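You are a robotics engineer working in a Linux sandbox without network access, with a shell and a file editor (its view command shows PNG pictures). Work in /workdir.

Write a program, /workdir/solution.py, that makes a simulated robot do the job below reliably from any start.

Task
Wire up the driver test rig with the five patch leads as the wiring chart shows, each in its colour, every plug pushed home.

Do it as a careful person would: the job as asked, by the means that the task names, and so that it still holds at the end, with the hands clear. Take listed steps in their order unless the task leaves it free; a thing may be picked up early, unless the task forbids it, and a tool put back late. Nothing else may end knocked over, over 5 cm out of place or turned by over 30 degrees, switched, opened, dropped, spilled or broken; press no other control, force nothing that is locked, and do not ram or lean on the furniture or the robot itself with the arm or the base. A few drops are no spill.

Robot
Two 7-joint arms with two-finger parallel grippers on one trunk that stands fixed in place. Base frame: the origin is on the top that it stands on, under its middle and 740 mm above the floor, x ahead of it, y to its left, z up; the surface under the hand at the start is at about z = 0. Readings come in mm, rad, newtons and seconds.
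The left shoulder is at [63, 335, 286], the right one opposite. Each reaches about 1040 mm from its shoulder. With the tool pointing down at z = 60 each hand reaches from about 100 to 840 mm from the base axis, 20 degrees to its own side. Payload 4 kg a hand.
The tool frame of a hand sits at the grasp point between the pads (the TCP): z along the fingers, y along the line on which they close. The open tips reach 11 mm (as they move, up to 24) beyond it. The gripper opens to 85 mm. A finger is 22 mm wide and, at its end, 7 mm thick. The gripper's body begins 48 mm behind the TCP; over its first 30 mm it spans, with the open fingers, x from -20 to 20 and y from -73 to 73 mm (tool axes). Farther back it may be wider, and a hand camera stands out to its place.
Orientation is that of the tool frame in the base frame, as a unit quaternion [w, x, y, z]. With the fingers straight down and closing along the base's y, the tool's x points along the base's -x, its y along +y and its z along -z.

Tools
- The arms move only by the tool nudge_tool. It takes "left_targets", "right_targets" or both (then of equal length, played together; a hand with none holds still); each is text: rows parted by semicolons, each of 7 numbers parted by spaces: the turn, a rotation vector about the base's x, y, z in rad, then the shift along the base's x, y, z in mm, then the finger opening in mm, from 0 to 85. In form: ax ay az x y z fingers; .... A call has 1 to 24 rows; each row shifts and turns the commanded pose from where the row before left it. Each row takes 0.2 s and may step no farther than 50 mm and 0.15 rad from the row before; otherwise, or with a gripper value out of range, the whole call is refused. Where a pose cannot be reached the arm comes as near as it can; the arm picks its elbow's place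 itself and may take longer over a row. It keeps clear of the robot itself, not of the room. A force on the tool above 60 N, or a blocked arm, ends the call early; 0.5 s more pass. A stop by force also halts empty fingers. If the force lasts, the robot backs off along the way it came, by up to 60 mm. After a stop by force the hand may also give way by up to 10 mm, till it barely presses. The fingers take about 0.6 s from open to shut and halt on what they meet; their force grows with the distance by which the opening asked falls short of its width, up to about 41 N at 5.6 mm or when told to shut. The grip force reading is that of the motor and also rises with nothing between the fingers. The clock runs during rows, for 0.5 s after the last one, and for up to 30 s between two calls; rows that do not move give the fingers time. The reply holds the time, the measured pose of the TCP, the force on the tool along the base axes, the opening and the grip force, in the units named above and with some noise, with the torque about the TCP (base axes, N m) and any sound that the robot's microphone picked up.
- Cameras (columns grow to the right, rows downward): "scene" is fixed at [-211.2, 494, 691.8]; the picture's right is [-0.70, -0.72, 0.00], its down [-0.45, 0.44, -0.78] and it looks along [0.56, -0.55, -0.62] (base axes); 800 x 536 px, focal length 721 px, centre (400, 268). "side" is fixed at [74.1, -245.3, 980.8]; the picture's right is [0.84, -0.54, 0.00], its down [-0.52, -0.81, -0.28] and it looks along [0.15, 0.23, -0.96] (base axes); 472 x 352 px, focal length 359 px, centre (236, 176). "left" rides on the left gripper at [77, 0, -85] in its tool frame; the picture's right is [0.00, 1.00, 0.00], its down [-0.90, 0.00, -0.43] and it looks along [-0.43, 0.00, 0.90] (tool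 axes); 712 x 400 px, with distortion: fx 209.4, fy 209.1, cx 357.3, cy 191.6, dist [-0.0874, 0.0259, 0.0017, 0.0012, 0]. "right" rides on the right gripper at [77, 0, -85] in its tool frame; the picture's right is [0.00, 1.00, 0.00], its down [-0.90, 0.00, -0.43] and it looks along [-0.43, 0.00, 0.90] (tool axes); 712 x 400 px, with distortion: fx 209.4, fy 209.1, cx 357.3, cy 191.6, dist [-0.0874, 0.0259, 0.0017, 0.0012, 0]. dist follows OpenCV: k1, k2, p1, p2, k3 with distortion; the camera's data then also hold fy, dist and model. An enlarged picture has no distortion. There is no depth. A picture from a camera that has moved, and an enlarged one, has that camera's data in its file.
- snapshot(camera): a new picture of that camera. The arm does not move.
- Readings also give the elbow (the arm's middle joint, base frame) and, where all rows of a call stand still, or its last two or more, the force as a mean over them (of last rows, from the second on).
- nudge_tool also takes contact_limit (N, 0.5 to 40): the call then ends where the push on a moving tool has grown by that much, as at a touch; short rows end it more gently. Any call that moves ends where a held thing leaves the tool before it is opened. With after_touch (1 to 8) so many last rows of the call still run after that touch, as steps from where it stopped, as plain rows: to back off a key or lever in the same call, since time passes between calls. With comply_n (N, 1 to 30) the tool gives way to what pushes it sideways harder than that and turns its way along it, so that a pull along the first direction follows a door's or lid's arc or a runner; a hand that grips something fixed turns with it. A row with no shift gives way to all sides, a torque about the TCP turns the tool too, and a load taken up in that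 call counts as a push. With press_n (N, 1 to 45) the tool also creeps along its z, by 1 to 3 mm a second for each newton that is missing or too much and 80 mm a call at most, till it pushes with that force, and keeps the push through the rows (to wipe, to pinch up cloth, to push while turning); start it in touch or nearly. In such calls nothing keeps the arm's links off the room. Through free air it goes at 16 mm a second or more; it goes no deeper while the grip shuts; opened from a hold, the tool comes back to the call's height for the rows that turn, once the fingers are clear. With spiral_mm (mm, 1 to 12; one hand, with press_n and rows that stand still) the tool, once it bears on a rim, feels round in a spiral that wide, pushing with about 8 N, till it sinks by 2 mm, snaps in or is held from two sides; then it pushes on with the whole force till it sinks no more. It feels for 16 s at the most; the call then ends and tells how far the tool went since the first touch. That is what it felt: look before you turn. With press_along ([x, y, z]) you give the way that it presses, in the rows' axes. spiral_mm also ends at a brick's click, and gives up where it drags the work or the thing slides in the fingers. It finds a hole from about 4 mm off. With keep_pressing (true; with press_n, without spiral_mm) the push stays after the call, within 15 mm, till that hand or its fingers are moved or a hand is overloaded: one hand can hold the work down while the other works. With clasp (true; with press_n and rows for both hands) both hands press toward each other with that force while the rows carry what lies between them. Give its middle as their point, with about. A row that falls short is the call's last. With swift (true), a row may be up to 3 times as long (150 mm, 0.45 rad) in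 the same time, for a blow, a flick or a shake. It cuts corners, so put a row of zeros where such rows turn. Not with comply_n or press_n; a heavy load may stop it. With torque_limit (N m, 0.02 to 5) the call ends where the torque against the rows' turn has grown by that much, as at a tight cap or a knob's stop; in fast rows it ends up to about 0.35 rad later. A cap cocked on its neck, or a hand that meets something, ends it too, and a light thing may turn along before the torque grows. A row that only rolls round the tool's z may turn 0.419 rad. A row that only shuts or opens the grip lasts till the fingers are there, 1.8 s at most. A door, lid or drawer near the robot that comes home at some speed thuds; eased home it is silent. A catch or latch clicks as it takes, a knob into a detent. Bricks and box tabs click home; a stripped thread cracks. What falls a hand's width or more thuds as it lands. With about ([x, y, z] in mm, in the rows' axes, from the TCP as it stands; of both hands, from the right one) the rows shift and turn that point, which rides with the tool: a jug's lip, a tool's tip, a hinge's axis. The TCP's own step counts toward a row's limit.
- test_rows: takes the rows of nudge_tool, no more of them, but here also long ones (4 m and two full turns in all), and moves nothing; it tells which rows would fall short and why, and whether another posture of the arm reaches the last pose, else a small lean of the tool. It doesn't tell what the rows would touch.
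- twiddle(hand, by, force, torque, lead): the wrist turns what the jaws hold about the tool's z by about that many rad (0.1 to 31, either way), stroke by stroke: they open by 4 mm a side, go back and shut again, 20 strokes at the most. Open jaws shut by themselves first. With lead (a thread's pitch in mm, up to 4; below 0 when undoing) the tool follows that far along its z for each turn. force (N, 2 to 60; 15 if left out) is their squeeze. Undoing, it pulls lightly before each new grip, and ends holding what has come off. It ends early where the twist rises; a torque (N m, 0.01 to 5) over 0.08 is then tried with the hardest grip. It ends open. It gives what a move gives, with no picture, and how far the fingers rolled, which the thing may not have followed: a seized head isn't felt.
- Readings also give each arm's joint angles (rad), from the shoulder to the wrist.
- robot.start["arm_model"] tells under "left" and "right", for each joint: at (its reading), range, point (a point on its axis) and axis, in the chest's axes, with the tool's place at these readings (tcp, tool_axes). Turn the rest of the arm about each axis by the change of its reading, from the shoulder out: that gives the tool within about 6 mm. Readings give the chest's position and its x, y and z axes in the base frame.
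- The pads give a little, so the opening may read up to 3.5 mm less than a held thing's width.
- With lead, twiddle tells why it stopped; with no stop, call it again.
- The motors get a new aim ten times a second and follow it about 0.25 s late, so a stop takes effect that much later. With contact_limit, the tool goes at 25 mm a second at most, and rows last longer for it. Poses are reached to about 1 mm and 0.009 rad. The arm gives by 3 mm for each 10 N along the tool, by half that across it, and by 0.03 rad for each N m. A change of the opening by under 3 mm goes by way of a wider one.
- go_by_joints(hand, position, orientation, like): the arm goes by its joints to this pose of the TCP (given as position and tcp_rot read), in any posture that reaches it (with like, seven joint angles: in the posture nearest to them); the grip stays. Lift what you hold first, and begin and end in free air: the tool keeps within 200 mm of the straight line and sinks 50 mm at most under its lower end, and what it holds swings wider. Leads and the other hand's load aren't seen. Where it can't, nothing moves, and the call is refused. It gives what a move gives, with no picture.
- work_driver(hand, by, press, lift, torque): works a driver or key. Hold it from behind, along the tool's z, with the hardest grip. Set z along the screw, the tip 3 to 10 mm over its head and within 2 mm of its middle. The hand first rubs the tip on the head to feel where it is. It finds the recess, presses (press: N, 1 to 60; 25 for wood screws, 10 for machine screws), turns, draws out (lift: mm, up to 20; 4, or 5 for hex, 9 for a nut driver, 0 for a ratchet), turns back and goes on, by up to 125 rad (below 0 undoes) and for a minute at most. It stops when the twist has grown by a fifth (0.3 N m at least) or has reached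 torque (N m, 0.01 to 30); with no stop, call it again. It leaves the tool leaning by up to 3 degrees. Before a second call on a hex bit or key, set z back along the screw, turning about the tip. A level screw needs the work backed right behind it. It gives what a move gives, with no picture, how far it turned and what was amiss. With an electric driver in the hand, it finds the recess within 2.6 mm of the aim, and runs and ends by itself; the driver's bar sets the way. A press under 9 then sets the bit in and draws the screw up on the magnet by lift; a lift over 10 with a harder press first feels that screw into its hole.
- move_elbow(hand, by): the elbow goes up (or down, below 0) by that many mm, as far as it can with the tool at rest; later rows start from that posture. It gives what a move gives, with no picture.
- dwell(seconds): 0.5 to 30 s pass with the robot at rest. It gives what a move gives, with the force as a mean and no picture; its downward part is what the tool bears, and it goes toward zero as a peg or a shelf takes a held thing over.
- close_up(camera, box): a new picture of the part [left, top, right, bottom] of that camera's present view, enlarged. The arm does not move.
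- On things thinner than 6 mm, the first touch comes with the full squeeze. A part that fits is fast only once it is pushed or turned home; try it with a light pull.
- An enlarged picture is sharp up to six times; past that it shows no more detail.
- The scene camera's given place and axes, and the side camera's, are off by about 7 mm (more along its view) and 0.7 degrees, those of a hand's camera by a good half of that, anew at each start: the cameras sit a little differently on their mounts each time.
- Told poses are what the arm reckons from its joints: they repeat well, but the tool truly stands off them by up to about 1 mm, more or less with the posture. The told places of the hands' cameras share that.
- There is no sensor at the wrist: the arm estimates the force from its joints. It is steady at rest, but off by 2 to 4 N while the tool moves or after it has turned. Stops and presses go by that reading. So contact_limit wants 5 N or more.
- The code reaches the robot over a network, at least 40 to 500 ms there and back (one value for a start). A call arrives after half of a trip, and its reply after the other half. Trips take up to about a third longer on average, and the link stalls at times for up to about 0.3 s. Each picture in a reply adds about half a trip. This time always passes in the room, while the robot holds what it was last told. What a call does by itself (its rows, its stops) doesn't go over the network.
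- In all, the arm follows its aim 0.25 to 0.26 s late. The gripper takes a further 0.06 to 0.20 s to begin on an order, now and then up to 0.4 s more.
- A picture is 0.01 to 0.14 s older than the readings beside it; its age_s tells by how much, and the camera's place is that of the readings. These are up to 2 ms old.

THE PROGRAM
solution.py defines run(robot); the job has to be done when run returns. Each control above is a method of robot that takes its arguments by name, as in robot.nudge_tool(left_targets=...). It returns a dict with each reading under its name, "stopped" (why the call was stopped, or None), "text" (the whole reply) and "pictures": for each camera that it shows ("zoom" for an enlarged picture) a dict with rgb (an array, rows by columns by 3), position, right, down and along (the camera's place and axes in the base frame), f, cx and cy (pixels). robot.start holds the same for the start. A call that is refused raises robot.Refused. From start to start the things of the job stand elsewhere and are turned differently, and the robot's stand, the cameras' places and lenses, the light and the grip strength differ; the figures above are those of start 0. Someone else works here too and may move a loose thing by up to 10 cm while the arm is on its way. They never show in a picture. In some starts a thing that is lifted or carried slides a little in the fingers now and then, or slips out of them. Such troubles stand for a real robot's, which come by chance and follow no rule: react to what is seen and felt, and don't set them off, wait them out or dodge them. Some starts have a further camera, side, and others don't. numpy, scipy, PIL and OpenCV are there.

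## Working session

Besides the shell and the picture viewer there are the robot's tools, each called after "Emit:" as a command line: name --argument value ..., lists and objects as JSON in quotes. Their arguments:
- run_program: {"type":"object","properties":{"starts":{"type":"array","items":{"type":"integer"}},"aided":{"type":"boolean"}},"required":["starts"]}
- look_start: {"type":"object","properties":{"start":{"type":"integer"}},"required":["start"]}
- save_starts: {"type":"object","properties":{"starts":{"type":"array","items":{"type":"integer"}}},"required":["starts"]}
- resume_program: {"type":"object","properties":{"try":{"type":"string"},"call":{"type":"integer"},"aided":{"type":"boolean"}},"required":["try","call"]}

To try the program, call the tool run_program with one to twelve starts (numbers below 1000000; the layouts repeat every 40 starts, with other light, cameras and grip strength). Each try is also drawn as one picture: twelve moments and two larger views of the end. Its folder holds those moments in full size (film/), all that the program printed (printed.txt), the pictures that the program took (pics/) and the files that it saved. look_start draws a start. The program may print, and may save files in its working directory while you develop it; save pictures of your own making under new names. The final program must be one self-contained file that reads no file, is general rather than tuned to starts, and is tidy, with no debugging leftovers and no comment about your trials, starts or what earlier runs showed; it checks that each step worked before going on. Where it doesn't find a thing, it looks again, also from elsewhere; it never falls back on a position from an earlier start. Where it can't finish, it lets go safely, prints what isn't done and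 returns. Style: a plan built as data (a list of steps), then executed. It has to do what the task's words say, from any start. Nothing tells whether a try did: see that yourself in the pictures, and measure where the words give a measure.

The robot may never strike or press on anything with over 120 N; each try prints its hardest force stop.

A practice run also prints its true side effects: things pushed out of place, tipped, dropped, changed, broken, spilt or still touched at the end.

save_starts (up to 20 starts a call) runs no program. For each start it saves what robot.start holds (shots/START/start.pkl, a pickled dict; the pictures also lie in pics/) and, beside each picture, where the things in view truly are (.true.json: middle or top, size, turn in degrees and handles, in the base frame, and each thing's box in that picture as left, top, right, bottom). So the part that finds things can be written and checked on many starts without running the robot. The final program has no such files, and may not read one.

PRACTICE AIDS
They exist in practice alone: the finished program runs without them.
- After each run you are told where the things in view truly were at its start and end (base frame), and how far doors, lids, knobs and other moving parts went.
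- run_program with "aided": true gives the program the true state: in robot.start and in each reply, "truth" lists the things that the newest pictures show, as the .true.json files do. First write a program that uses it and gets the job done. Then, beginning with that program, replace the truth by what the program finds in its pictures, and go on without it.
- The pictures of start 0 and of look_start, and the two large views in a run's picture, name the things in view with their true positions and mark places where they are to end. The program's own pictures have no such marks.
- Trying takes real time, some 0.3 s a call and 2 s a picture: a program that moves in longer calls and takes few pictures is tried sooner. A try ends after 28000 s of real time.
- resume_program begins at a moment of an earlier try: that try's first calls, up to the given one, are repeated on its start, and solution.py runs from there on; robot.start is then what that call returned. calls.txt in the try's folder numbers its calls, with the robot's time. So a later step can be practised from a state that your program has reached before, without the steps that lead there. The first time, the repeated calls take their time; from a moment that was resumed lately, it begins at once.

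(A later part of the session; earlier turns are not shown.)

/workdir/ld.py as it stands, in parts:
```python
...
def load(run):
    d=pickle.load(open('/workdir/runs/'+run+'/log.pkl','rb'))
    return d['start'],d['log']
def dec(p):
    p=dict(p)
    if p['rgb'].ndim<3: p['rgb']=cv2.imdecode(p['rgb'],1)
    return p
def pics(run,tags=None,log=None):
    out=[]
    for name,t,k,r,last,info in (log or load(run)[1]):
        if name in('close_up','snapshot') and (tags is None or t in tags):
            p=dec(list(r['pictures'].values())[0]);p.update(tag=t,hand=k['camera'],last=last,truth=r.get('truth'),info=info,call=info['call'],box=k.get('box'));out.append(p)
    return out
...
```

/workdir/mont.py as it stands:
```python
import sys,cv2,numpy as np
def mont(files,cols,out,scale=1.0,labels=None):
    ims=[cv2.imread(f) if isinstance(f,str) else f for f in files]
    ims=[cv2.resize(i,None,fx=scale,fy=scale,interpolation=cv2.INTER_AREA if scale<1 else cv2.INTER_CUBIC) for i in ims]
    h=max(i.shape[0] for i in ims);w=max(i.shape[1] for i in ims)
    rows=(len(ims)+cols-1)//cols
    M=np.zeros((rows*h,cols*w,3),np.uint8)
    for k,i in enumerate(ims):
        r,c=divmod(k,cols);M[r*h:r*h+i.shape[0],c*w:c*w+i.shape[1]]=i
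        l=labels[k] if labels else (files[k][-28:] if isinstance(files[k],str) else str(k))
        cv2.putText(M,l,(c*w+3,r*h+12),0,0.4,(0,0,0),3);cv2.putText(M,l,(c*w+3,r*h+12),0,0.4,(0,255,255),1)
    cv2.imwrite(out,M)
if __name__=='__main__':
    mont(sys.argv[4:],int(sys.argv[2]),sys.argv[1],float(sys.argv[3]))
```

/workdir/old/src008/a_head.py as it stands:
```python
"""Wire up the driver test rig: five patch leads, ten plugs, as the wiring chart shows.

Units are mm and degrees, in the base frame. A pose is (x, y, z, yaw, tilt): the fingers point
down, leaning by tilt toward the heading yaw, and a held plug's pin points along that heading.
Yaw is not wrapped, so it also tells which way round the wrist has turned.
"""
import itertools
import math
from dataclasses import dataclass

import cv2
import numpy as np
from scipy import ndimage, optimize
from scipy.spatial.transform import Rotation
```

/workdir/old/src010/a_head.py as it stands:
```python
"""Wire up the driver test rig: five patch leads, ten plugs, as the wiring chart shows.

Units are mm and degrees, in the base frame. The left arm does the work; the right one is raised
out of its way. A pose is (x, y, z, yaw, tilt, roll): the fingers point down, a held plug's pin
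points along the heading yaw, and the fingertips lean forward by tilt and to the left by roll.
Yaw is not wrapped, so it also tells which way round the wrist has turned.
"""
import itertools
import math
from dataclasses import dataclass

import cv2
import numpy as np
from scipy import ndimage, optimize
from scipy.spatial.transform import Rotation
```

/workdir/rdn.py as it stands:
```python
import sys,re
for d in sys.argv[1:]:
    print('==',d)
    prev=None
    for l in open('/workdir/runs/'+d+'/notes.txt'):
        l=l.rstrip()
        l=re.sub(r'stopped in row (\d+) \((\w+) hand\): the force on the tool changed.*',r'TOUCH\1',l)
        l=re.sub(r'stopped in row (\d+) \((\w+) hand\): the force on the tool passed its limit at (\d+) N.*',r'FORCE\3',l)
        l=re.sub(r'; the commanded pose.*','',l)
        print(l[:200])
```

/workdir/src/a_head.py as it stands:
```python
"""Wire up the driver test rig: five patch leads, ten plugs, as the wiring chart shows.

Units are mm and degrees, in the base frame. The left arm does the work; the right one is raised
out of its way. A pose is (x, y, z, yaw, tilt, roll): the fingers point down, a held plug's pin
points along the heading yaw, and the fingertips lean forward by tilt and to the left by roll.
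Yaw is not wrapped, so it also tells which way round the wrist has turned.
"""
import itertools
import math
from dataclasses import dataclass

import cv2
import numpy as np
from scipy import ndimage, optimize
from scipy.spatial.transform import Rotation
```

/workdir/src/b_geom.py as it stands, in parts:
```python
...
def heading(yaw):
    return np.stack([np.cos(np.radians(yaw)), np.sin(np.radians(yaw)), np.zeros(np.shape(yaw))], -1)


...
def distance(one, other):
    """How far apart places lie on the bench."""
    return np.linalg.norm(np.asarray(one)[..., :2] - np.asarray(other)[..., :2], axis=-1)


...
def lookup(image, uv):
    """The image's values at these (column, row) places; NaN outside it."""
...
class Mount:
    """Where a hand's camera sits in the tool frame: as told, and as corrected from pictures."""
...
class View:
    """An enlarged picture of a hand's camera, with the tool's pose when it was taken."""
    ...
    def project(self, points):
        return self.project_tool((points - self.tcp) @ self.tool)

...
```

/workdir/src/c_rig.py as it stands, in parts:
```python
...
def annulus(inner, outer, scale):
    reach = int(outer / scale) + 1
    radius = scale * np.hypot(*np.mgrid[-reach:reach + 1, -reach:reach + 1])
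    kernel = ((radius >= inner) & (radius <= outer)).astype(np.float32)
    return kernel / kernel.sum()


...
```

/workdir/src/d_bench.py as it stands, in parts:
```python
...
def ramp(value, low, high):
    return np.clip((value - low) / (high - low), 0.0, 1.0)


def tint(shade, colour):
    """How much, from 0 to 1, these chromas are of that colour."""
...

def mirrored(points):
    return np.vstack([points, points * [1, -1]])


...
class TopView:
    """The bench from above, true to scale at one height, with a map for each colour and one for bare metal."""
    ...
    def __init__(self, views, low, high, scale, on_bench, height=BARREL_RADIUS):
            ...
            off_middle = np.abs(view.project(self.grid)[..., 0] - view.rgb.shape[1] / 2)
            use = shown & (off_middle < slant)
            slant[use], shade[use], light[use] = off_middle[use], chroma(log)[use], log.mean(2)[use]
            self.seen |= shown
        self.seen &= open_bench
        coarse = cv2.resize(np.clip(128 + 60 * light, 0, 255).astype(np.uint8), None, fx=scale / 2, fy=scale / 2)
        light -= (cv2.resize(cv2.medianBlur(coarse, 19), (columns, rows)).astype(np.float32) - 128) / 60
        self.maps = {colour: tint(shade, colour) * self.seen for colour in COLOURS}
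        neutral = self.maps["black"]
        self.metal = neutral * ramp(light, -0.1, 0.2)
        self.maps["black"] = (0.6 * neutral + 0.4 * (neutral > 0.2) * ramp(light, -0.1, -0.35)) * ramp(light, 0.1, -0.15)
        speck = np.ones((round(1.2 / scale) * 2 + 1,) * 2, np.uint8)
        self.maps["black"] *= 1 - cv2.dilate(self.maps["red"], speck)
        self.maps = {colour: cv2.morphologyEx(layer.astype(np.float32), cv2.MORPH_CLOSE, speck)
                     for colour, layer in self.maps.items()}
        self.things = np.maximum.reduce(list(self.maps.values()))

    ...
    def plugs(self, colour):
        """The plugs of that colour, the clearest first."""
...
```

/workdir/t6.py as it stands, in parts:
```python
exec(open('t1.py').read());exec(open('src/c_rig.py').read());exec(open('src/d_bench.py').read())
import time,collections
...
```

```bash
cd /workdir; python3 rdn.py 012_start25 >/dev/null; awk '$1>=92 && $1<=118' runs/012_start25/notes.txt | cut -c1-170; echo; awk '$1>=245 && $1<=430' runs/012_start31/notes.txt | cut -c1-170; grep -h ' enter ' runs/012_*/notes.txt | awk '{print int($10+100.5)-100}' | sort -n | uniq -c | tr '\n' ';'
```

```text
97 t172 enter 6 rise 0.50 roll 0.00 depth 1.70 [-8.3 0.3 0.3] gap 11.3
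102 t177 enter 6 rise 4 roll 0.00 depth 2.80 [-10.1 0.2 0.3] gap 11.3
107 t182 enter 6 rise -3 roll 0.00 depth 3.44 [-7.2 -0.2 -1.6] gap 11.3
112 t188 enter 6 rise 7.50 roll 0.00 depth 4.56 [-7.5 2.4 0. ] gap 11.3
113 t190 push 14 depth 18.6 [-8.1 -0.9 -0.6] None False
114 t192 push 20 depth 21.8 [-14.4 0.3 0.8] None False
115 t193 push 27 depth 24.7 [-21.4 2.8 2.5] None False
117 t197 PULL 6
118 t200 holding the plug did not snap home 11.3 [377.5 -78.6 63. 0.1 3. -0.5]

251 t431 choose black [[[273.4 -39.2] 36.1 1.30] [[ 248. -131.1] 49.4 1.28]] 0.18
253 t434 grasp (plug black [274.2 -38.5] 37.3 1.25) cost 0.03 firm True
256 t440 grip [266.5 -44.3 25.8 37.3 3. 0. ] 24 gap 11.0
256 t440 landing 5 [-0.00 [275.1 132.5]] hang [345.1 132.6 400. 0. -10. 0. ]
262 t454 enter 5 rise 0.50 roll 0.00 depth 3.75 [-7.1 -0.3 -0.9] gap 11.0
267 t458 enter 5 rise 4 roll 0.00 depth 4.36 [-7.5 -0.8 -0.1] gap 11.0
268 t461 push 14 depth 17.4 [-9.5 0.3 0.4] None False
269 t462 push 20 depth 20.2 [-15. -0.1 1.9] None False
270 t464 push 27 depth 23.3 [-20.8 2.1 3.9] None False
272 t467 PULL 5
273 t470 holding the plug did not snap home 11.0 [377.9 -24.9 59.8 -0. 3.4 -0.2]
274 t471 put down [334.5 -28.1 27.8 37.3 3. 0. ]
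276 t476 TROUBLE the plug did not snap home
283 t484 choose black [[[234.5 108.8] 102.1 1.22] [[361.7 -10.6] 35.1 1.19]] 0.19
285 t488 grasp (plug black [361. -9.] 40.0 1.13) cost 0.00 firm True
288 t493 grip [353.6 -15.2 25.8 40. 3. 0. ] 24 gap 12.2
288 t493 landing 5 [0.00 [275.1 152.5]] hang [345.1 152.6 400. 0. -10. 0. ]
294 t507 enter 5 rise 0.50 roll 0.00 depth 3.04 [-8.2 0.2 1. ] gap 12.2
299 t512 enter 5 rise 4 roll 0.00 depth 3.18 [-8.2 0.3 3. ] gap 12.2
304 t517 enter 5 rise -3 roll 0.00 depth 3.32 [-10. 1.7 2.3] gap 12.2
309 t522 enter 5 rise 7.50 roll 0.00 depth 3.48 [-7.8 0.6 2.4] gap 12.2
314 t527 enter 5 rise -6.50 roll 0.00 depth 3.36 [-8.3 1.1 3.1] gap 12.2
316 t528 holding the pin missed the socket 12.2 [395.4 -25.3 48.6 -0.1 3. 0.1]
317 t529 put down [334.6 -28.1 27.8 40. 3. 0. ]
319 t534 TROUBLE the pin missed the socket
326 t542 choose red [[[180.7 267.9] 81.8 1.37] [[139.2 274.1] 82.4 1.37]] 3.59
328 t547 grasp (plug red [182.4 271.4] 80.6 1.29) cost 0.00 firm False
331 t552 grip [179.2 252.4 27.1 80.6 36. 0. ] 24 gap 11.0
331 t552 landing None [1.27 [235.4 -27.6]] hang [305.4 -27.5 400. 0. 3. 0. ]
332 t558 put down [272.5 157.3 29.1 80.6 36. 0. ]
340 t571 choose red [[[280.9 171.7] 81.8 1.40] [[212.4 -14. ] -104.5 1.38]] 0.67
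342 t576 grasp (plug red [281.2 171. ] 81.2 1.49) cost 0.06 firm True
345 t581 grip [279.7 161.5 25.8 81.2 3. 0. ] 24 gap 11.0
345 t581 landing 2 [0.66 [175.2 72.3]] hang [245.2 72.4 400. 0. -10. 0. ]
351 t595 enter 2 rise 0.50 roll 0.00 depth 8.16 [-2.9 1.7 3.3] gap 11.0
352 t597 push 14 depth 17.1 [-11.5 -0.6 4.3] snap False
360 t606 choose red [[[158.3 121.1] 177.6 1.40]] 1.39
363 t614 grasp (plug red [156.8 122.7] 178.8 1.38) cost 0.18 firm True
366 t620 grip [168.6 122.5 27.1 178.8 12. 0. ] 24 gap 11.8
373 t632 enter 0 rise 0.50 roll 0.00 depth 8.46 [-3.5 -1.5 0.4] gap 11.8
374 t634 push 14 depth 17.8 [-9.9 -1.8 4.6] snap False
384 t648 choose black [[[338.6 -64.9] -48.2 1.23] [[307.1 212.6] 100.0 0.97]] 0.22
386 t652 grasp (plug black [336.8 -65.5] -50.6 1.14) cost 0.12 firm True
389 t657 grip [330.7 -58. 25.8 -50.6 3. 0. ] 24 gap 11.8
389 t657 landing 5 [-0.00 [215.2 92.4]] hang [285.2 92.5 400. 0. -10. 0. ]
395 t671 enter 5 rise 0.50 roll 0.00 depth 2.02 [-1.8 -0.5 0.2] gap 11.0
400 t676 enter 5 rise 4 roll 0.00 depth 2.46 [-9.9 -0.6 0.4] gap 11.0
405 t681 enter 5 rise -3 roll 0.00 depth 2.78 [-10.8 1.4 1.4] gap 11.0
410 t686 enter 5 rise 7.50 roll 0.00 depth 3.34 [-9.5 1.2 0.8] gap 11.0
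415 t691 enter 5 rise -6.50 roll 0.00 depth 3.85 [-7.6 0.9 2.1] gap 11.0
417 t692 holding the pin missed the socket 11.0 [396. -25. 49.2 0.2 3. 0.2]
418 t694 put down [334.4 -27.1 27.8 -20.6 3. 0. ]
420 t698 TROUBLE the pin missed the socket
427 t705 choose black [[[226.9 117.3] 175.5 1.24] [[342.9 -38.7] -39.4 1.22]] 0.21
429 t709 grasp (plug black [341.8 -38.3] -40.0 1.25) cost 0.00 firm True
      2 0;      6 1;      4 2;     10 3;      4 4;      5 5;     19 6;     43 7;     49 8;      3 9;
```

```bash
cd /workdir; grep -h TROUBLE runs/01[12]_*/notes.txt | grep -v -e 'no part' -e 'left the tool' | cut -d' ' -f3- | sort | uniq -c; grep -n -B1 'not where' runs/01[12]_*/notes.txt | cut -c1-170; cat am2.py; cat ld.py; cat ov.py
```

```text
      3 TROUBLE the arm fell short of its pose
     12 TROUBLE the fingers did not close on the plug alone
      1 TROUBLE the fingers landed on something
      6 TROUBLE the pin missed the socket
      5 TROUBLE the plug did not snap home
      8 TROUBLE the plug is not where it was seen
runs/011_start2/notes.txt-19-64 t103 choose black [[[277. 96.1] 93.3 1.25] [[404. -4.1] 10.6 1.04]] 0.16
runs/011_start2/notes.txt:20:68 t109 TROUBLE the plug is not where it was seen
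--
runs/012_start1/notes.txt-37-146 t292 choose black [[[ 315.3 -254.9] -164.9 0.94]] 6.04
runs/012_start1/notes.txt:38:149 t302 TROUBLE the plug is not where it was seen
runs/012_start1/notes.txt-39-154 t312 choose black [[[ 314. -255.] -164.9 0.94]] 7.61
runs/012_start1/notes.txt:40:157 t322 TROUBLE the plug is not where it was seen
--
runs/012_start31/notes.txt-55-207 t360 choose black [[[ 200.9 -123.3] 57.6 0.99] [[ 220.4 -111.9] 74.3 0.98]] 1.58
runs/012_start31/notes.txt:56:209 t364 TROUBLE the plug is not where it was seen
runs/012_start31/notes.txt-57-213 t368 choose black [[[ 220. -113.4] 74.5 1.03] [[ 201.1 -123.1] 58.2 1.00]] 3.16
runs/012_start31/notes.txt:58:215 t372 TROUBLE the plug is not where it was seen
runs/012_start31/notes.txt-59-219 t376 choose black [[[ 220. -114.] 74.5 1.03] [[ 201.1 -123.3] 58.2 0.99]] 4.64
runs/012_start31/notes.txt:60:221 t380 TROUBLE the plug is not where it was seen
runs/012_start31/notes.txt-61-225 t384 choose black [[[ 220. -114.4] 74.5 1.00] [[ 201.1 -123.3] 57.6 0.99]] 5.64
runs/012_start31/notes.txt:62:227 t389 TROUBLE the plug is not where it was seen
runs/012_start31/notes.txt-63-231 t394 choose black [[[ 220.1 -113.7] 74.9 1.02] [[ 201.1 -123.3] 58.2 0.99]] 7.18
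runs/012_start31/notes.txt:64:233 t398 TROUBLE the plug is not where it was seen
import sys
from ld import *
from mont import mont
ims=[];lab=[]
for a in sys.argv[1:]:
    run,cs=a.split(':');P=pics(run,['aim','miss'])
    for c in cs.split(','):
        p=min(P,key=lambda p:abs(p['call']-int(c)));im=bgr(p)[:,266:446].astype(np.float32)/255
        ims.append((255*im**0.8).astype(np.uint8));lab.append(run[9:]+':'+str(p['call'])+p['tag'])
print(p['f'],p['rgb'].shape)
mont(ims,7,'tmp/a.png',1.4,lab)
import pickle,numpy as np,glob,cv2
def load(run):
    d=pickle.load(open('/workdir/runs/'+run+'/log.pkl','rb'))
    return d['start'],d['log']
def dec(p):
    p=dict(p)
    if p['rgb'].ndim<3: p['rgb']=cv2.imdecode(p['rgb'],1)
    return p
def pics(run,tags=None,log=None):
    out=[]
    for name,t,k,r,last,info in (log or load(run)[1]):
        if name in('close_up','snapshot') and (tags is None or t in tags):
            p=dec(list(r['pictures'].values())[0]);p.update(tag=t,hand=k['camera'],last=last,truth=r.get('truth'),info=info,call=info['call'],box=k.get('box'));out.append(p)
    return out
def bgr(p): return np.ascontiguousarray(p['rgb'][...,::-1])
import sys
from ld import *
from mont import mont
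exec(open('src/a_head.py').read()+open('src/b_geom.py').read())
def rect(ps,mount,cy,scale=2.0,xr=(60,480),yr=(-480,400)):
    g=plane_grid((xr[1],cy+yr[1],6),(0,-scale,0),(-scale,0,0),int((yr[1]-yr[0])/scale),int((xr[1]-xr[0])/scale))
    out=np.zeros(g.shape,np.float32);best=np.full(g.shape[:2],1e9)
    for p in ps:
        v=View(p,mount);uv=v.project(g);im=lookup(v.rgb,uv);ok=np.isfinite(im[...,0]);d=abs(uv[...,0]-356);u=ok&(d<best);out[u]=im[u];best[u]=d[u]
    return np.ascontiguousarray(np.clip(out*1.15,0,255).astype(np.uint8)[...,::-1])
if __name__=='__main__':
    run=sys.argv[1];st,L=load(run);P=pics(run,['over'],L)
    cy=next((e[5]['rig']['origin'][1] for e in L if 'rig' in e[5]),0)
    G=[P[i:i+2] for i in range(0,len(P),2)]
    sel=[int(a) for a in sys.argv[3:]]
    if sel: G=[min(G,key=lambda g:abs(g[1]['call']-c)) for c in sel]
    sc=float(sys.argv[2])
    mont([rect(g,Mount(st,g[0]['hand']),cy,sc) for g in G],max(1,int(1800*sc/880)),'tmp/a.png',1.0,[str(g[1]['call']) for g in G])
```

```bash
cd /workdir; cat > hv.py <<'E'
import sys
from ld import *
from mont import mont
exec(''.join(open(f'src/{f}.py').read() for f in ('a_head','b_geom','c_rig','d_bench')))
np.set_printoptions(precision=1,suppress=True,linewidth=200)
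ims=[];lab=[]
for a in sys.argv[1:]:
    run,cs,col=a.split(':');st,L=load(run);P=pics(run,['hover'],L)
    inf=next(e[5] for e in L if 'shift' in e[5]);m=Mount(st,'left');m.shift,m.turn=inf['shift'],inf['turn']
    for c in cs.split(','):
        p=min(P,key=lambda p:abs(p['call']-int(c)));v=View(p,m);g=p['info']['grasp']
        fx=inf['rig']['origin'][0]
        top=TopView([v],g[:2]-100,g[:2]+100,0.5,lambda q:q[...,0]<fx-5)
        im=np.nan_to_num(lookup(v.rgb,v.project(top.grid)))[...,::-1];im=(255*(im/255)**0.8).astype(np.uint8).copy()
        mp=np.dstack([top.maps[col],top.things,top.metal]);mp=(mp*255).astype(np.uint8)
        for q in top.plugs(col):
            o=(q.place-top.low)*2;e=o+59*heading(q.yaw)[:2];cv2.arrowedLine(mp,tuple(o.astype(int).tolist()),tuple(e.astype(int).tolist()),(0,0,255),1);print(run,c,q)
        ims+=[im,mp];lab+=[run[4:]+':'+str(p['call']),'']
mont(ims,4,'tmp/a.png',1.1,lab)
E
python3 hv.py 011_start2:67:black 012_start1:148,156,165:black 012_start31:208,214:black
```

```text
012_start1 148 Piece(kind='plug', colour='black', place=array([ 330.4, -246.1]), yaw=np.float64(30.0), score=1.106727957725525)
012_start1 156 Piece(kind='plug', colour='black', place=array([ 330.5, -245.8]), yaw=np.float64(29.400000000000006), score=1.098278522491455)
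012_start31 208 Piece(kind='plug', colour='black', place=array([ 219.8, -113. ]), yaw=np.float64(74.5), score=0.985638439655304)
012_start31 214 Piece(kind='plug', colour='black', place=array([ 218.5, -110.3]), yaw=np.float64(52.80000000000001), score=0.88630211353302)
```

View /workdir/tmp/a.png

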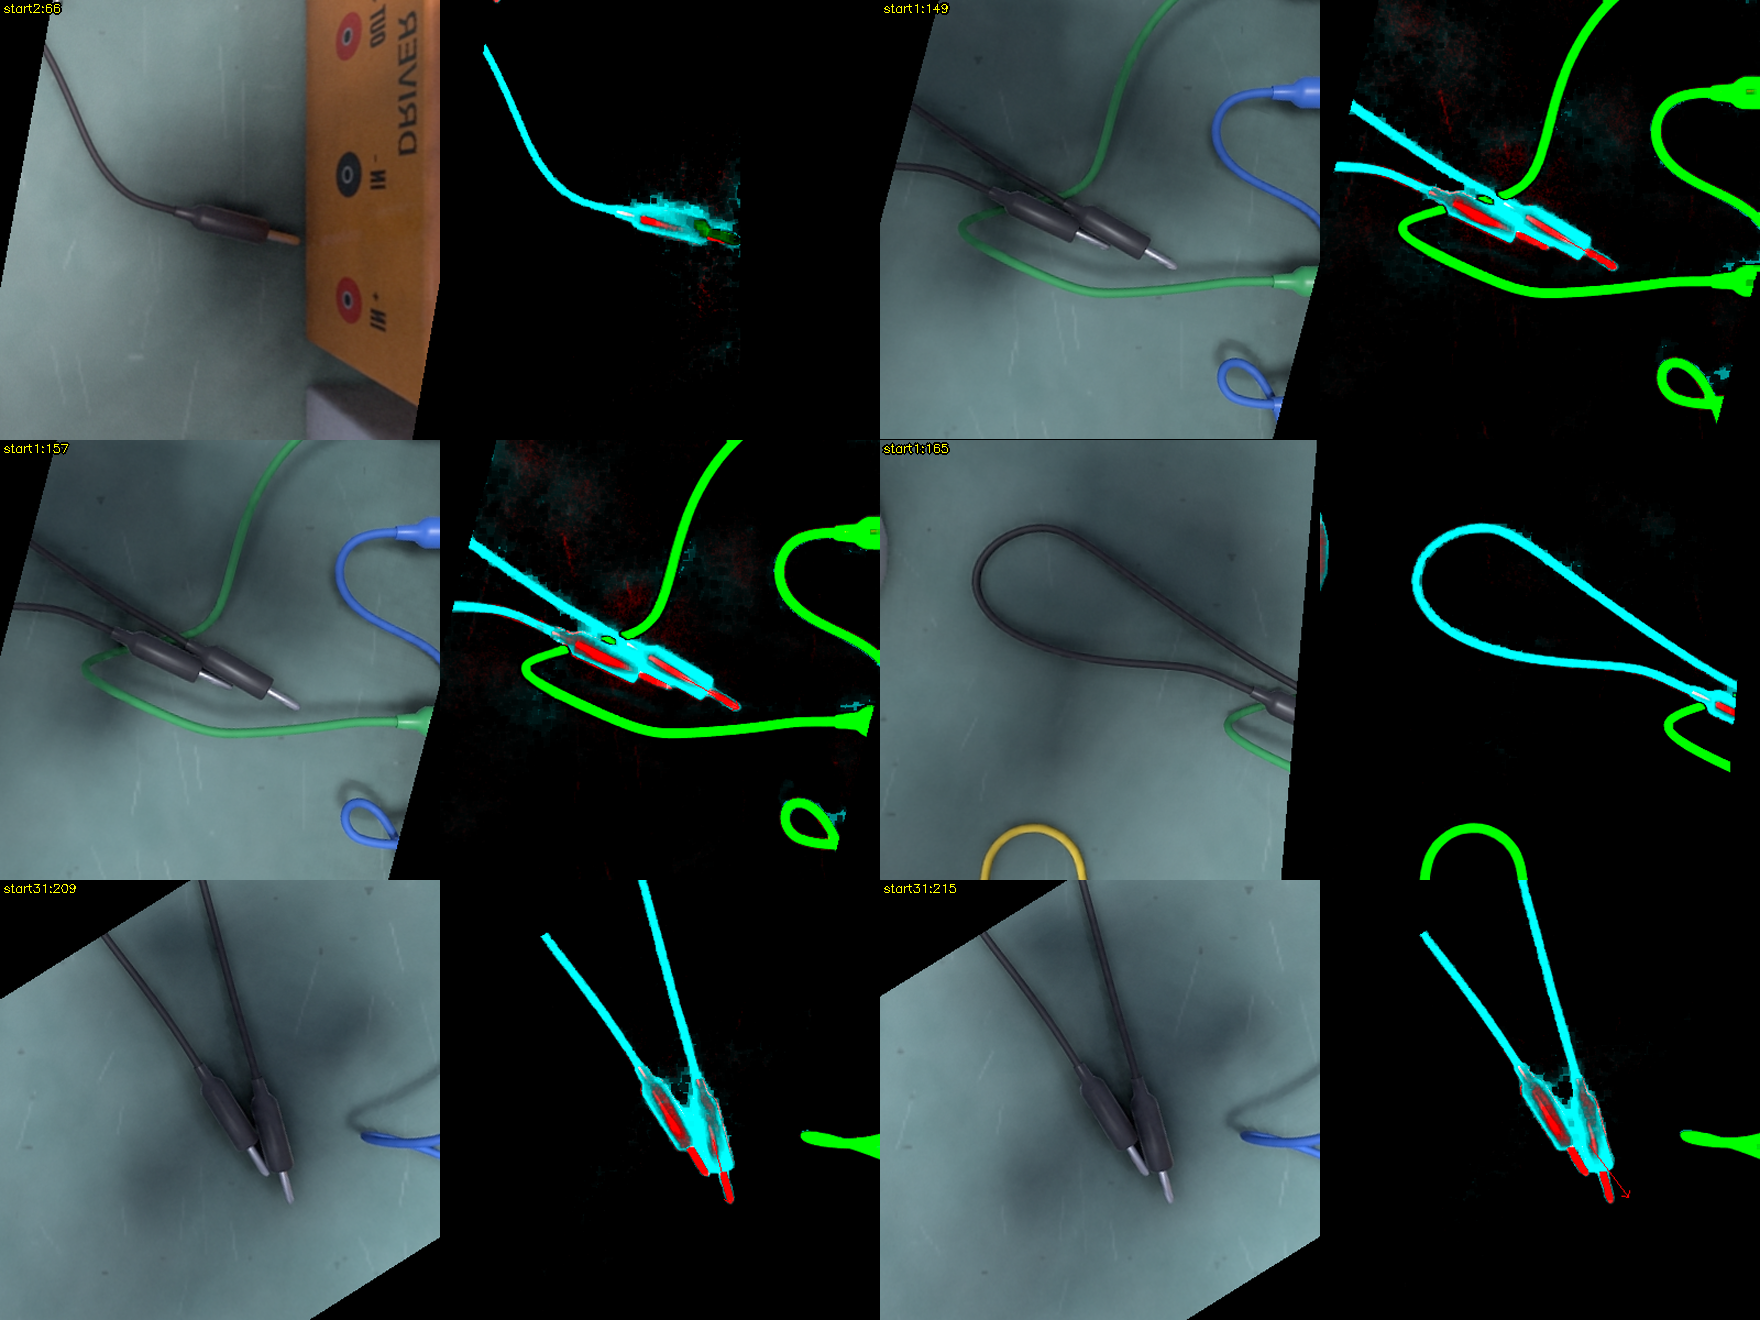

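```bash
cd /workdir; cat > top_data.py <<'E'
import sys,pickle
from ld import *
exec(open('src/a_head.py').read()+open('src/b_geom.py').read())
D=[]
for run in sys.argv[2:]:
    st,L=load(run);inf=next(e[5] for e in L if 'shift' in e[5]);m=Mount(st,'left');m.shift,m.turn=inf['shift'],inf['turn']
    P=pics(run,['hover','over'],L);i=0
    while i<len(P):
        g=P[i:i+2] if P[i]['tag']=='over' else P[i:i+1];i+=len(g);T={}
        for p in g:
            t=p['truth'];t=t['things'] if isinstance(t,dict) else t
            for x in t or []:
                if 'plug' in x['name']: T[tuple(x['centre'])]=x
        D.append(dict(run=run,call=g[-1]['call'],tag=g[0]['tag'],pics=[dict({k:p[k] for k in('f','cx','cy','right','down','along','position')},rgb=cv2.imencode('.png',p['rgb'])[1]) for p in g],mount=vars(m),rig=inf['rig'],grasp=g[0]['info'].get('grasp'),truth=list(T.values())))
pickle.dump(D,open(sys.argv[1],'wb'));print(len(D))
E
python3 top_data.py tmp/top12.pkl $(cd runs; ls -d 011_* 012_*)
cat > t15.py <<'E'
import sys,pickle,time
from ld import dec
from multiprocessing import Pool
src=''.join(open(f'src/{f}.py').read() for f in ('a_head','b_geom','c_rig','d_bench'))
exec(src);cv2.setNumThreads(1)
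np.set_printoptions(precision=1,suppress=True,linewidth=200,legacy='1.25')
cols=sys.argv[1].split(',');D=sum((pickle.load(open(f,'rb')) for f in sys.argv[2:]),[])
def one(d):
    m=Mount.__new__(Mount);m.__dict__.update(d['mount']);V=[View(dec(p),m) for p in d['pics']];o=d['rig']['origin']
    ob=lambda q:(q[...,0]<o[0]-5)&(q[...,1]-o[1]>-580)&(q[...,1]-o[1]<440)&(distance(q,[60,330])>55)&(distance(q,[60,-330])>55)&(distance(q,[0,0])>70)
    T=[t for t in d['truth'] if t['name'].split()[0] in cols]
    if d['tag']=='hover':
        g=d['grasp'];T=[t for t in T if distance(t['centre'],g)<35 and t['centre'][2]<20]
        if not T: return []
        top=TopView(V,g[:2]-100,g[:2]+100,0.5,ob)
    else: top=TopView(V,(20,o[1]-580),o[:2]+(0,440),1.0,ob)
    R=[]
    for c in cols:
        F=top.plugs(c);used=set()
        for t in T:
            if t['name'].split()[0]!=c or t['centre'][2]>20: continue
            k=min(range(len(F)),key=lambda k:distance(F[k].place,t['centre']),default=None)
            e=99 if k is None else distance(F[k].place,t['centre'])
            a=99 if k is None else abs((F[k].yaw-t['yaw'])%180-90)
            ok=e<8 and a<15
            if ok: used.add(k)
            R.append((d['run'][4:],d['call'],d['tag'],c,'ok' if ok else 'MISS',F[k].score if ok else 0,e,a,t['centre']))
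        for k,f in enumerate(F):
            if k not in used and d['tag']=='over' and not any(t['centre'][2]>20 and t['name'].split()[0]==c and distance(f.place,t['centre'])<45 for t in T): R.append((d['run'][4:],d['call'],d['tag'],c,'FALSE',f.score,0,0,f.place))
    return R
if __name__=='__main__':
    R=sum(Pool(2).map(one,D,4),[]);pickle.dump(R,open('tmp/R.pkl','wb'))
    for c in cols:
        for tg in('hover','over'):
            A=np.array([r[5:8] for r in R if r[2:5]==(tg,c,'ok')])
            print(c,tg,len(A),'score',np.percentile(A[:,0],[0,5,50]).round(2).tolist(),'err',np.percentile(A[:,1],[50,95,100]),'ang',np.percentile(A[:,2],[50,95,100]),'miss',sum(r[2:5]==(tg,c,'MISS') for r in R),'false',sum(r[2:5]==(tg,c,'FALSE') for r in R))
    for r in [r for r in R if r[4]!='ok'][:40]: print(*r[:5],'%.2f %.0f %.0f'%r[5:8],np.array(r[8]))
E
time python3 t15.py black tmp/top12.pkl
```

```text
477
black hover 47 score [0.96, 0.99, 1.23] err [1.1 2.3 2.9] ang [ 0.8  3.6 14.3] miss 12 false 0
black over 226 score [0.92, 1.0, 1.26] err [1.3 3.2 6.8] ang [ 0.4  1.3 13.7] miss 14 false 11
start2 66 hover black MISS 0.00 99 99 [401.  -3.   7.]
start22 307 over black MISS 0.00 2 58 [350. 155.  11.]
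start22 307 over black FALSE 0.92 0 0 [352.3 155. ]
start22 385 over black FALSE 0.87 0 0 [307.3 123.8]
start1 130 over black MISS 0.00 99 99 [ 296. -245.    7.]
start1 130 over black MISS 0.00 99 99 [ 332. -243.    6.]
start1 134 over black MISS 0.00 37 25 [ 296. -245.    7.]
start1 134 over black FALSE 0.97 0 0 [38.9 71.6]
start1 134 over black FALSE 0.86 0 0 [413.4 -79.1]
start1 146 over black MISS 0.00 14 3 [ 301. -253.    7.]
start1 146 over black MISS 0.00 19 12 [ 332. -246.    6.]
start1 146 over black FALSE 0.94 0 0 [ 315.3 -254.9]
start1 149 hover black MISS 0.00 30 18 [ 301. -253.    7.]
start1 154 over black MISS 0.00 13 3 [ 301. -253.    7.]
start1 154 over black MISS 0.00 20 12 [ 332. -246.    6.]
start1 154 over black FALSE 0.94 0 0 [ 314. -255.]
start1 157 hover black MISS 0.00 30 17 [ 301. -253.    7.]
start1 162 over black MISS 0.00 15 3 [ 301. -253.    7.]
start1 162 over black MISS 0.00 18 12 [ 332. -246.    6.]
start1 162 over black FALSE 0.95 0 0 [ 315.9 -254.5]
start31 209 hover black MISS 0.00 21 16 [ 201. -122.    6.]
start31 215 hover black MISS 0.00 21 5 [ 201. -122.    6.]
start31 215 hover black MISS 0.00 3 22 [ 220. -113.    6.]
start31 221 hover black MISS 0.00 22 16 [ 201. -122.    6.]
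start31 227 hover black MISS 0.00 99 99 [ 201. -122.    6.]
start31 227 hover black MISS 0.00 99 99 [ 220. -113.    6.]
start31 233 hover black MISS 0.00 99 99 [ 201. -122.    6.]
start31 233 hover black MISS 0.00 99 99 [ 220. -113.    6.]
start31 326 over black MISS 0.00 3 21 [336. -64.  11.]
start31 326 over black FALSE 1.24 0 0 [338.8 -65.2]
start31 340 over black MISS 0.00 3 21 [336. -64.  11.]
start31 340 over black FALSE 1.32 0 0 [338.7 -64.8]
start31 360 over black MISS 0.00 2 22 [336. -64.  11.]
start31 360 over black FALSE 1.29 0 0 [337.8 -64.4]
start31 384 over black MISS 0.00 3 21 [336. -64.  11.]
start31 384 over black FALSE 1.23 0 0 [338.6 -64.9]
start31 386 hover black MISS 0.00 2 24 [336. -64.  11.]
real	0m36.938s
user	1m3.800s
sys	0m8.477s
```

```bash
cd /workdir; cp src/d_bench.py old/d_bench_012.py; python3 - <<'E'
s=open('src/d_bench.py').read()
old=s[s.index('        neutral = self.maps["black"]'):s.index('        speck = np.ones')]
new='''        neutral = self.maps["black"].astype(np.float32)
        thick = cv2.morphologyEx(neutral * ramp(light, 0.6, 0.3), cv2.MORPH_OPEN, (annulus(0, 3.6, scale) > 0).astype(np.uint8))
        dark = (0.6 * neutral + 0.4 * (neutral > 0.2) * ramp(light, -0.1, -0.35)) * ramp(light, 0.1, -0.15)
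        self.metal = (neutral - thick) * ramp(light, -0.1, 0.2)
        self.maps["black"] = np.maximum(dark, thick)
'''
s=s.replace(old,new)
open('src/d_bench.py','w').write(s)
E
grep -n -A6 'def annulus' src/c_rig.py; time python3 t15.py black tmp/top12.pkl
```

```text
63:def annulus(inner, outer, scale):
64-    reach = int(outer / scale) + 1
65-    radius = scale * np.hypot(*np.mgrid[-reach:reach + 1, -reach:reach + 1])
66-    kernel = ((radius >= inner) & (radius <= outer)).astype(np.float32)
67-    return kernel / kernel.sum()
68-
69-
black hover 56 score [0.93, 1.15, 1.35] err [0.9 2.3 3.3] ang [ 0.7  4.7 13.7] miss 3 false 0
black over 205 score [0.91, 1.03, 1.28] err [1.3 3.7 6.7] ang [ 0.4  1.4 13.5] miss 35 false 1484
start14 21 over black FALSE 1.01 0 0 [ 56.9 459.5]
start14 21 over black FALSE 0.95 0 0 [  53.5 -398. ]
start14 21 over black FALSE 0.95 0 0 [ 57.6 398.3]
start14 21 over black FALSE 0.91 0 0 [ 79.8 392.2]
start14 21 over black FALSE 0.89 0 0 [  70.2 -454. ]
start14 21 over black FALSE 0.86 0 0 [  86.6 -390.2]
start14 21 over black FALSE 0.86 0 0 [  53.7 -452.4]
start14 40 over black FALSE 0.98 0 0 [ 50.8 474.6]
start14 40 over black FALSE 0.95 0 0 [ 51.5 397.8]
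start14 40 over black FALSE 0.95 0 0 [  51.8 -397.7]
start14 40 over black FALSE 0.92 0 0 [ 79.3 392.4]
start14 40 over black FALSE 0.90 0 0 [  69.8 -454.1]
start14 40 over black FALSE 0.89 0 0 [  51.8 -452.4]
start14 40 over black FALSE 0.88 0 0 [  86.8 -389.8]
start14 67 over black FALSE 1.00 0 0 [ 52.8 470. ]
start14 67 over black FALSE 0.95 0 0 [ 53.6 398. ]
start14 67 over black FALSE 0.95 0 0 [  52.6 -397.7]
start14 67 over black FALSE 0.93 0 0 [ 79.9 392.4]
start14 67 over black FALSE 0.90 0 0 [  69.9 -454.1]
start14 67 over black FALSE 0.87 0 0 [  82.8 -385.8]
start14 86 over black FALSE 0.98 0 0 [ 50.8 474.8]
start14 86 over black FALSE 0.95 0 0 [ 51.6 397.9]
start14 86 over black FALSE 0.95 0 0 [  52.6 -397.8]
start14 86 over black FALSE 0.92 0 0 [ 79.6 392.2]
start14 86 over black FALSE 0.89 0 0 [  70. -454.]
start14 86 over black FALSE 0.88 0 0 [  52.7 -452.3]
start14 86 over black FALSE 0.87 0 0 [  87.2 -389.9]
start14 105 over black FALSE 0.99 0 0 [ 51.8 470.7]
start14 105 over black FALSE 0.95 0 0 [ 52.5 398. ]
start14 105 over black FALSE 0.95 0 0 [  49.8 -397.7]
start14 105 over black FALSE 0.93 0 0 [ 79.6 392.4]
start14 105 over black FALSE 0.92 0 0 [  49.4 -452.2]
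start14 105 over black FALSE 0.89 0 0 [  69.7 -454. ]
start14 105 over black FALSE 0.89 0 0 [  86.6 -389.8]
start14 125 over black FALSE 0.98 0 0 [ 52.  472.5]
start14 125 over black FALSE 0.95 0 0 [ 52.6 397.9]
start14 125 over black FALSE 0.95 0 0 [  48.9 -397.5]
start14 125 over black FALSE 0.94 0 0 [  48.4 -452.2]
start14 125 over black FALSE 0.93 0 0 [ 79.7 392.5]
start14 125 over black FALSE 0.90 0 0 [  70.3 -453.9]
real	1m8.175s
user	2m5.496s
sys	0m8.683s
```

```bash
cd /workdir; python3 - <<'E'
s=open('src/d_bench.py').read()
old=s[s.index('        thick = cv2.morph'):s.index('        dark = (0.6')]
new='''        thick = cv2.morphologyEx(neutral * ramp(light, 0.6, 0.3), cv2.MORPH_OPEN, disc(3.6, scale))
        thick *= 1 - cv2.dilate(cv2.erode((neutral > 0.3).astype(np.uint8), disc(14, scale)), disc(30, scale))
'''
s=s.replace(old,new)
s=s.replace('''def mirrored(points):''','''def disc(radius, scale):
    return (annulus(0, radius, scale) > 0).astype(np.uint8)


def mirrored(points):''')
open('src/d_bench.py','w').write(s)
E
time python3 t15.py black tmp/top12.pkl
```

```text
black hover 56 score [0.93, 1.15, 1.35] err [0.9 2.3 3.3] ang [ 0.7  4.7 13.7] miss 3 false 0
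black over 228 score [0.91, 1.01, 1.28] err [1.3 3.7 6.6] ang [ 0.4  1.7 13.7] miss 12 false 201
start14 21 over black FALSE 0.95 0 0 [ 57.2 448.1]
start14 40 over black FALSE 0.93 0 0 [ 50.8 462.3]
start14 67 over black FALSE 0.98 0 0 [ 52.9 470. ]
start14 86 over black FALSE 0.95 0 0 [ 50.9 475.7]
start14 105 over black FALSE 0.94 0 0 [ 51.8 458.4]
start14 125 over black FALSE 0.96 0 0 [ 51.8 472.8]
start14 147 over black FALSE 0.95 0 0 [ 51.8 461. ]
start14 161 over black FALSE 0.95 0 0 [ 51.7 457.4]
start14 186 over black FALSE 0.97 0 0 [ 54.8 450.4]
start14 205 over black FALSE 0.92 0 0 [ 53.5 468. ]
start14 227 over black FALSE 0.94 0 0 [ 52.7 453.4]
start14 240 over black FALSE 0.95 0 0 [ 53.8 466.8]
start14 264 over black FALSE 0.97 0 0 [ 51.8 457.4]
start14 291 over black FALSE 0.91 0 0 [ 52.8 455.4]
start22 21 over black FALSE 1.00 0 0 [ 50.8 468.9]
start22 41 over black FALSE 0.95 0 0 [ 51.8 460.5]
start22 62 over black FALSE 0.98 0 0 [ 52.6 462.2]
start22 75 over black FALSE 1.03 0 0 [ 56.8 447.4]
start22 95 over black FALSE 0.97 0 0 [ 50.8 468.9]
start22 114 over black FALSE 1.06 0 0 [ 54.7 454.2]
start22 139 over black FALSE 0.98 0 0 [ 51.8 464.3]
start22 181 over black FALSE 0.94 0 0 [ 53.7 458.2]
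start22 200 over black FALSE 1.03 0 0 [ 52.7 460.2]
start22 223 over black FALSE 1.01 0 0 [ 53.8 460.1]
start22 242 over black FALSE 1.00 0 0 [ 55.8 455.2]
start22 265 over black FALSE 1.01 0 0 [ 51.7 465. ]
start22 307 over black MISS 0.00 2 56 [350. 155.  11.]
start22 307 over black FALSE 1.04 0 0 [352.2 155.3]
start22 307 over black FALSE 1.02 0 0 [ 54.7 458.9]
start22 326 over black FALSE 0.94 0 0 [ 52.8 464. ]
start22 348 over black FALSE 1.01 0 0 [ 53.8 458.2]
start22 361 over black FALSE 0.92 0 0 [ 54.6 451.4]
start22 385 over black FALSE 0.98 0 0 [ 53.  458.4]
start22 385 over black FALSE 0.87 0 0 [307.1 123.9]
start22 407 over black FALSE 0.93 0 0 [ 54.8 456.2]
start22 434 over black FALSE 0.99 0 0 [ 49.7 470.4]
start22 478 over black FALSE 1.00 0 0 [ 55.6 469.7]
start22 520 over black FALSE 1.05 0 0 [ 54.7 456.1]
start22 550 over black FALSE 0.97 0 0 [ 51.8 467.1]
start1 21 over black FALSE 0.97 0 0 [  45.7 -479.2]
real	0m41.631s
user	1m13.411s
sys	0m8.410s
```

```bash
cd /workdir; python3 - <<'E'
s=open('src/d_bench.py').read()
s=s.replace('''        thick *= 1 - cv2.dilate(cv2.erode((neutral > 0.3).astype(np.uint8), disc(14, scale)), disc(30, scale))
''','''        broad = cv2.erode((tint(shade, "black") > 0.3).astype(np.uint8), disc(14, scale))
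        thick *= 1 - cv2.dilate(broad, disc(22, scale))
''')
open('src/d_bench.py','w').write(s)
E
time python3 t15.py black tmp/top12.pkl | head -30; python3 - <<'E'
import pickle,collections
R=pickle.load(open('/workdir/tmp/R.pkl','rb'))
print(collections.Counter((r[0],round(r[8][0]/40)*40,round(r[8][1]/40)*40) for r in R if r[4]=='FALSE').most_common(30))
E
```

```text
black hover 56 score [0.93, 1.15, 1.35] err [0.9 2.3 3.3] ang [ 0.7  4.7 13.7] miss 3 false 0
black over 228 score [0.91, 1.01, 1.28] err [1.3 3.7 6.6] ang [ 0.4  1.7 13.7] miss 12 false 231
start14 21 over black FALSE 1.07 0 0 [ 56.8 438.5]
start14 40 over black FALSE 1.05 0 0 [ 50.8 454.5]
start14 67 over black FALSE 1.09 0 0 [ 52.8 449.4]
start14 86 over black FALSE 1.10 0 0 [ 50.7 455.2]
start14 105 over black FALSE 1.12 0 0 [ 51.8 452.3]
start14 125 over black FALSE 1.09 0 0 [ 51.7 452.3]
start14 147 over black FALSE 1.10 0 0 [ 51.7 451.7]
start14 161 over black FALSE 1.11 0 0 [ 51.7 451.3]
start14 186 over black FALSE 1.13 0 0 [ 54.8 444.3]
start14 205 over black FALSE 1.05 0 0 [ 53.8 449.3]
start14 227 over black FALSE 1.10 0 0 [ 52.7 449.3]
start14 240 over black FALSE 1.11 0 0 [ 53.8 446.3]
start14 264 over black FALSE 1.14 0 0 [ 51.8 451.3]
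start14 291 over black FALSE 1.07 0 0 [ 52.7 451.3]
start22 21 over black FALSE 1.12 0 0 [ 50.9 461.8]
start22 41 over black FALSE 1.12 0 0 [ 51.8 458.2]
start22 62 over black FALSE 1.16 0 0 [ 52.7 459.9]
start22 75 over black FALSE 1.20 0 0 [ 56.8 443.2]
start22 95 over black FALSE 1.12 0 0 [ 50.7 461.3]
start22 114 over black FALSE 1.20 0 0 [ 54.8 450. ]
start22 139 over black FALSE 1.13 0 0 [ 51.8 458.5]
start22 181 over black FALSE 1.10 0 0 [ 53.7 454.1]
start22 200 over black FALSE 1.19 0 0 [ 52.7 457.9]
start22 223 over black FALSE 1.15 0 0 [ 53.7 453.5]
start22 242 over black FALSE 1.15 0 0 [ 55.7 448.5]
start22 265 over black FALSE 1.15 0 0 [ 51.7 458.9]
start22 307 over black MISS 0.00 2 56 [350. 155.  11.]
start22 307 over black FALSE 1.16 0 0 [ 54.7 450.7]
[(('start25', 40, -480), 35), (('start22', 40, 440), 19), (('start1', 40, -480), 17), (('start31', 40, -520), 16), (('start14', 40, 440), 14), (('start11', 40, -520), 14), (('start23', 40, -520), 13), (('start18', 40, -440), 12), (('start5', 40, -480), 12), (('start9', 40, 480), 12), (('start26', 40, -520), 11), (('start24', 40, -480), 9), (('start35', 40, -520), 9), (('start4', 40, -520), 7), (('start18', 40, -480), 4), (('start31', 320, -80), 4), (('start22', 40, 480), 3), (('start11', 40, -560), 3), (('start24', 40, -520), 3), (('start35', 40, -480), 3), (('start4', 40, -480), 3), (('start22', 360, 160), 1), (('start22', 320, 120), 1), (('start1', 40, 80), 1), (('start1', 400, -80), 1), (('start1', 400, -400), 1), (('start1', 320, -240), 1), (('start31', 40, -480), 1), (('start5', 40, -440), 1)]
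real	0m42.354s
user	1m14.518s
sys	0m8.781s
```

```bash
cd /workdir; sed -i 's/cv2.dilate(broad, disc(22, scale))/cv2.dilate(broad, disc(26, scale))/' src/d_bench.py; sed -i 's/&(distance(q,\[60,330\])>55)&(distance(q,\[60,-330\])>55)/\&((q[...,0]>112)|(abs(q[...,1])<278))/' t15.py; time python3 t15.py black,red,green,blue,yellow tmp/top12.pkl | head -70
```

```text
black hover 56 score [0.93, 1.15, 1.35] err [0.9 2.3 3.3] ang [ 0.7  4.7 13.7] miss 3 false 0
black over 229 score [0.91, 0.98, 1.25] err [1.3 3.9 6.6] ang [ 0.4  2.  13.5] miss 11 false 9
red hover 54 score [1.21, 1.21, 1.44] err [1.4 4.4 5.8] ang [ 0.8  8.4 13.9] miss 0 false 0
red over 423 score [1.24, 1.25, 1.36] err [1.5 3.8 4.6] ang [ 0.8  2.4 13.9] miss 1 false 8
green hover 33 score [1.36, 1.4, 1.5] err [1.2 2.5 3. ] ang [0.3 6.4 8. ] miss 0 false 0
green over 114 score [1.06, 1.25, 1.42] err [2.  3.7 4.4] ang [ 0.6  1.6 11.9] miss 2 false 34
blue hover 37 score [1.37, 1.43, 1.49] err [1.1 2.  2.2] ang [ 0.3  2.2 13. ] miss 0 false 0
blue over 200 score [1.04, 1.23, 1.35] err [1.2 4.1 5.1] ang [ 0.3  1.4 11.8] miss 1 false 2
yellow hover 36 score [1.45, 1.46, 1.5] err [1.1 2.2 3.5] ang [0.3 2.5 7.3] miss 0 false 0
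yellow over 226 score [1.29, 1.33, 1.42] err [1.3 3.  3.6] ang [0.4 5.1 7.3] miss 1 false 2
start22 307 over black MISS 0.00 2 56 [350. 155.  11.]
start22 307 over black FALSE 1.03 0 0 [352.1 155.4]
start22 361 over green FALSE 0.86 0 0 [ 343.8 -101.2]
start22 385 over black FALSE 0.88 0 0 [307.3 123.6]
start1 130 over black MISS 0.00 99 99 [ 296. -245.    7.]
start1 130 over black MISS 0.00 99 99 [ 332. -243.    6.]
start1 134 over black MISS 0.00 37 26 [ 296. -245.    7.]
start1 134 over black FALSE 0.97 0 0 [38.9 71.6]
start1 134 over black FALSE 0.93 0 0 [413.4 -78.9]
start1 134 over black FALSE 0.90 0 0 [ 414.4 -415. ]
start1 146 over black MISS 0.00 31 4 [ 301. -253.    7.]
start1 146 over green FALSE 0.91 0 0 [ 280.3 -254.7]
start1 149 hover black MISS 0.00 30 18 [ 301. -253.    7.]
start1 154 over black MISS 0.00 31 5 [ 301. -253.    7.]
start1 154 over green FALSE 0.91 0 0 [ 280.5 -254.5]
start1 157 hover black MISS 0.00 30 18 [ 301. -253.    7.]
start1 162 over black MISS 0.00 31 2 [ 301. -253.    7.]
start1 162 over green FALSE 0.91 0 0 [ 280.5 -254.3]
start1 162 over green FALSE 0.88 0 0 [ 333.5 -238.7]
start11 281 over yellow FALSE 0.86 0 0 [401.1  40.6]
start11 301 over blue FALSE 0.87 0 0 [ 365.2 -154.4]
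start18 166 over yellow MISS 0.00 2 78 [280. -32.   9.]
start18 166 over yellow FALSE 1.23 0 0 [278.1 -31.4]
start23 211 over red MISS 0.00 1 45 [167.  87.   7.]
start23 211 over red FALSE 1.34 0 0 [167.8  87. ]
start24 118 over red FALSE 0.90 0 0 [303.7 265.8]
start24 138 over red FALSE 0.91 0 0 [303.8 266.3]
start24 166 over red FALSE 0.90 0 0 [303.8 266.3]
start24 186 over red FALSE 0.91 0 0 [303.8 266.3]
start24 186 over green MISS 0.00 2 33 [ 318. -156.    7.]
start24 186 over green FALSE 1.20 0 0 [ 318.  -158.4]
start24 210 over red FALSE 0.90 0 0 [303.8 266.3]
start24 210 over green MISS 0.00 2 24 [ 318. -156.    7.]
start24 210 over green FALSE 1.19 0 0 [ 317.8 -158.3]
start24 230 over red FALSE 0.90 0 0 [303.7 266.5]
start24 252 over red FALSE 0.91 0 0 [303.9 266.3]
start26 145 over green FALSE 1.03 0 0 [ 350.4 -152.1]
start26 166 over green FALSE 1.01 0 0 [ 350.5 -152.1]
start26 187 over green FALSE 1.02 0 0 [ 350.4 -152.1]
start26 199 over green FALSE 1.04 0 0 [ 350.4 -151.9]
real	1m26.656s
user	2m43.249s
sys	0m7.646s
```

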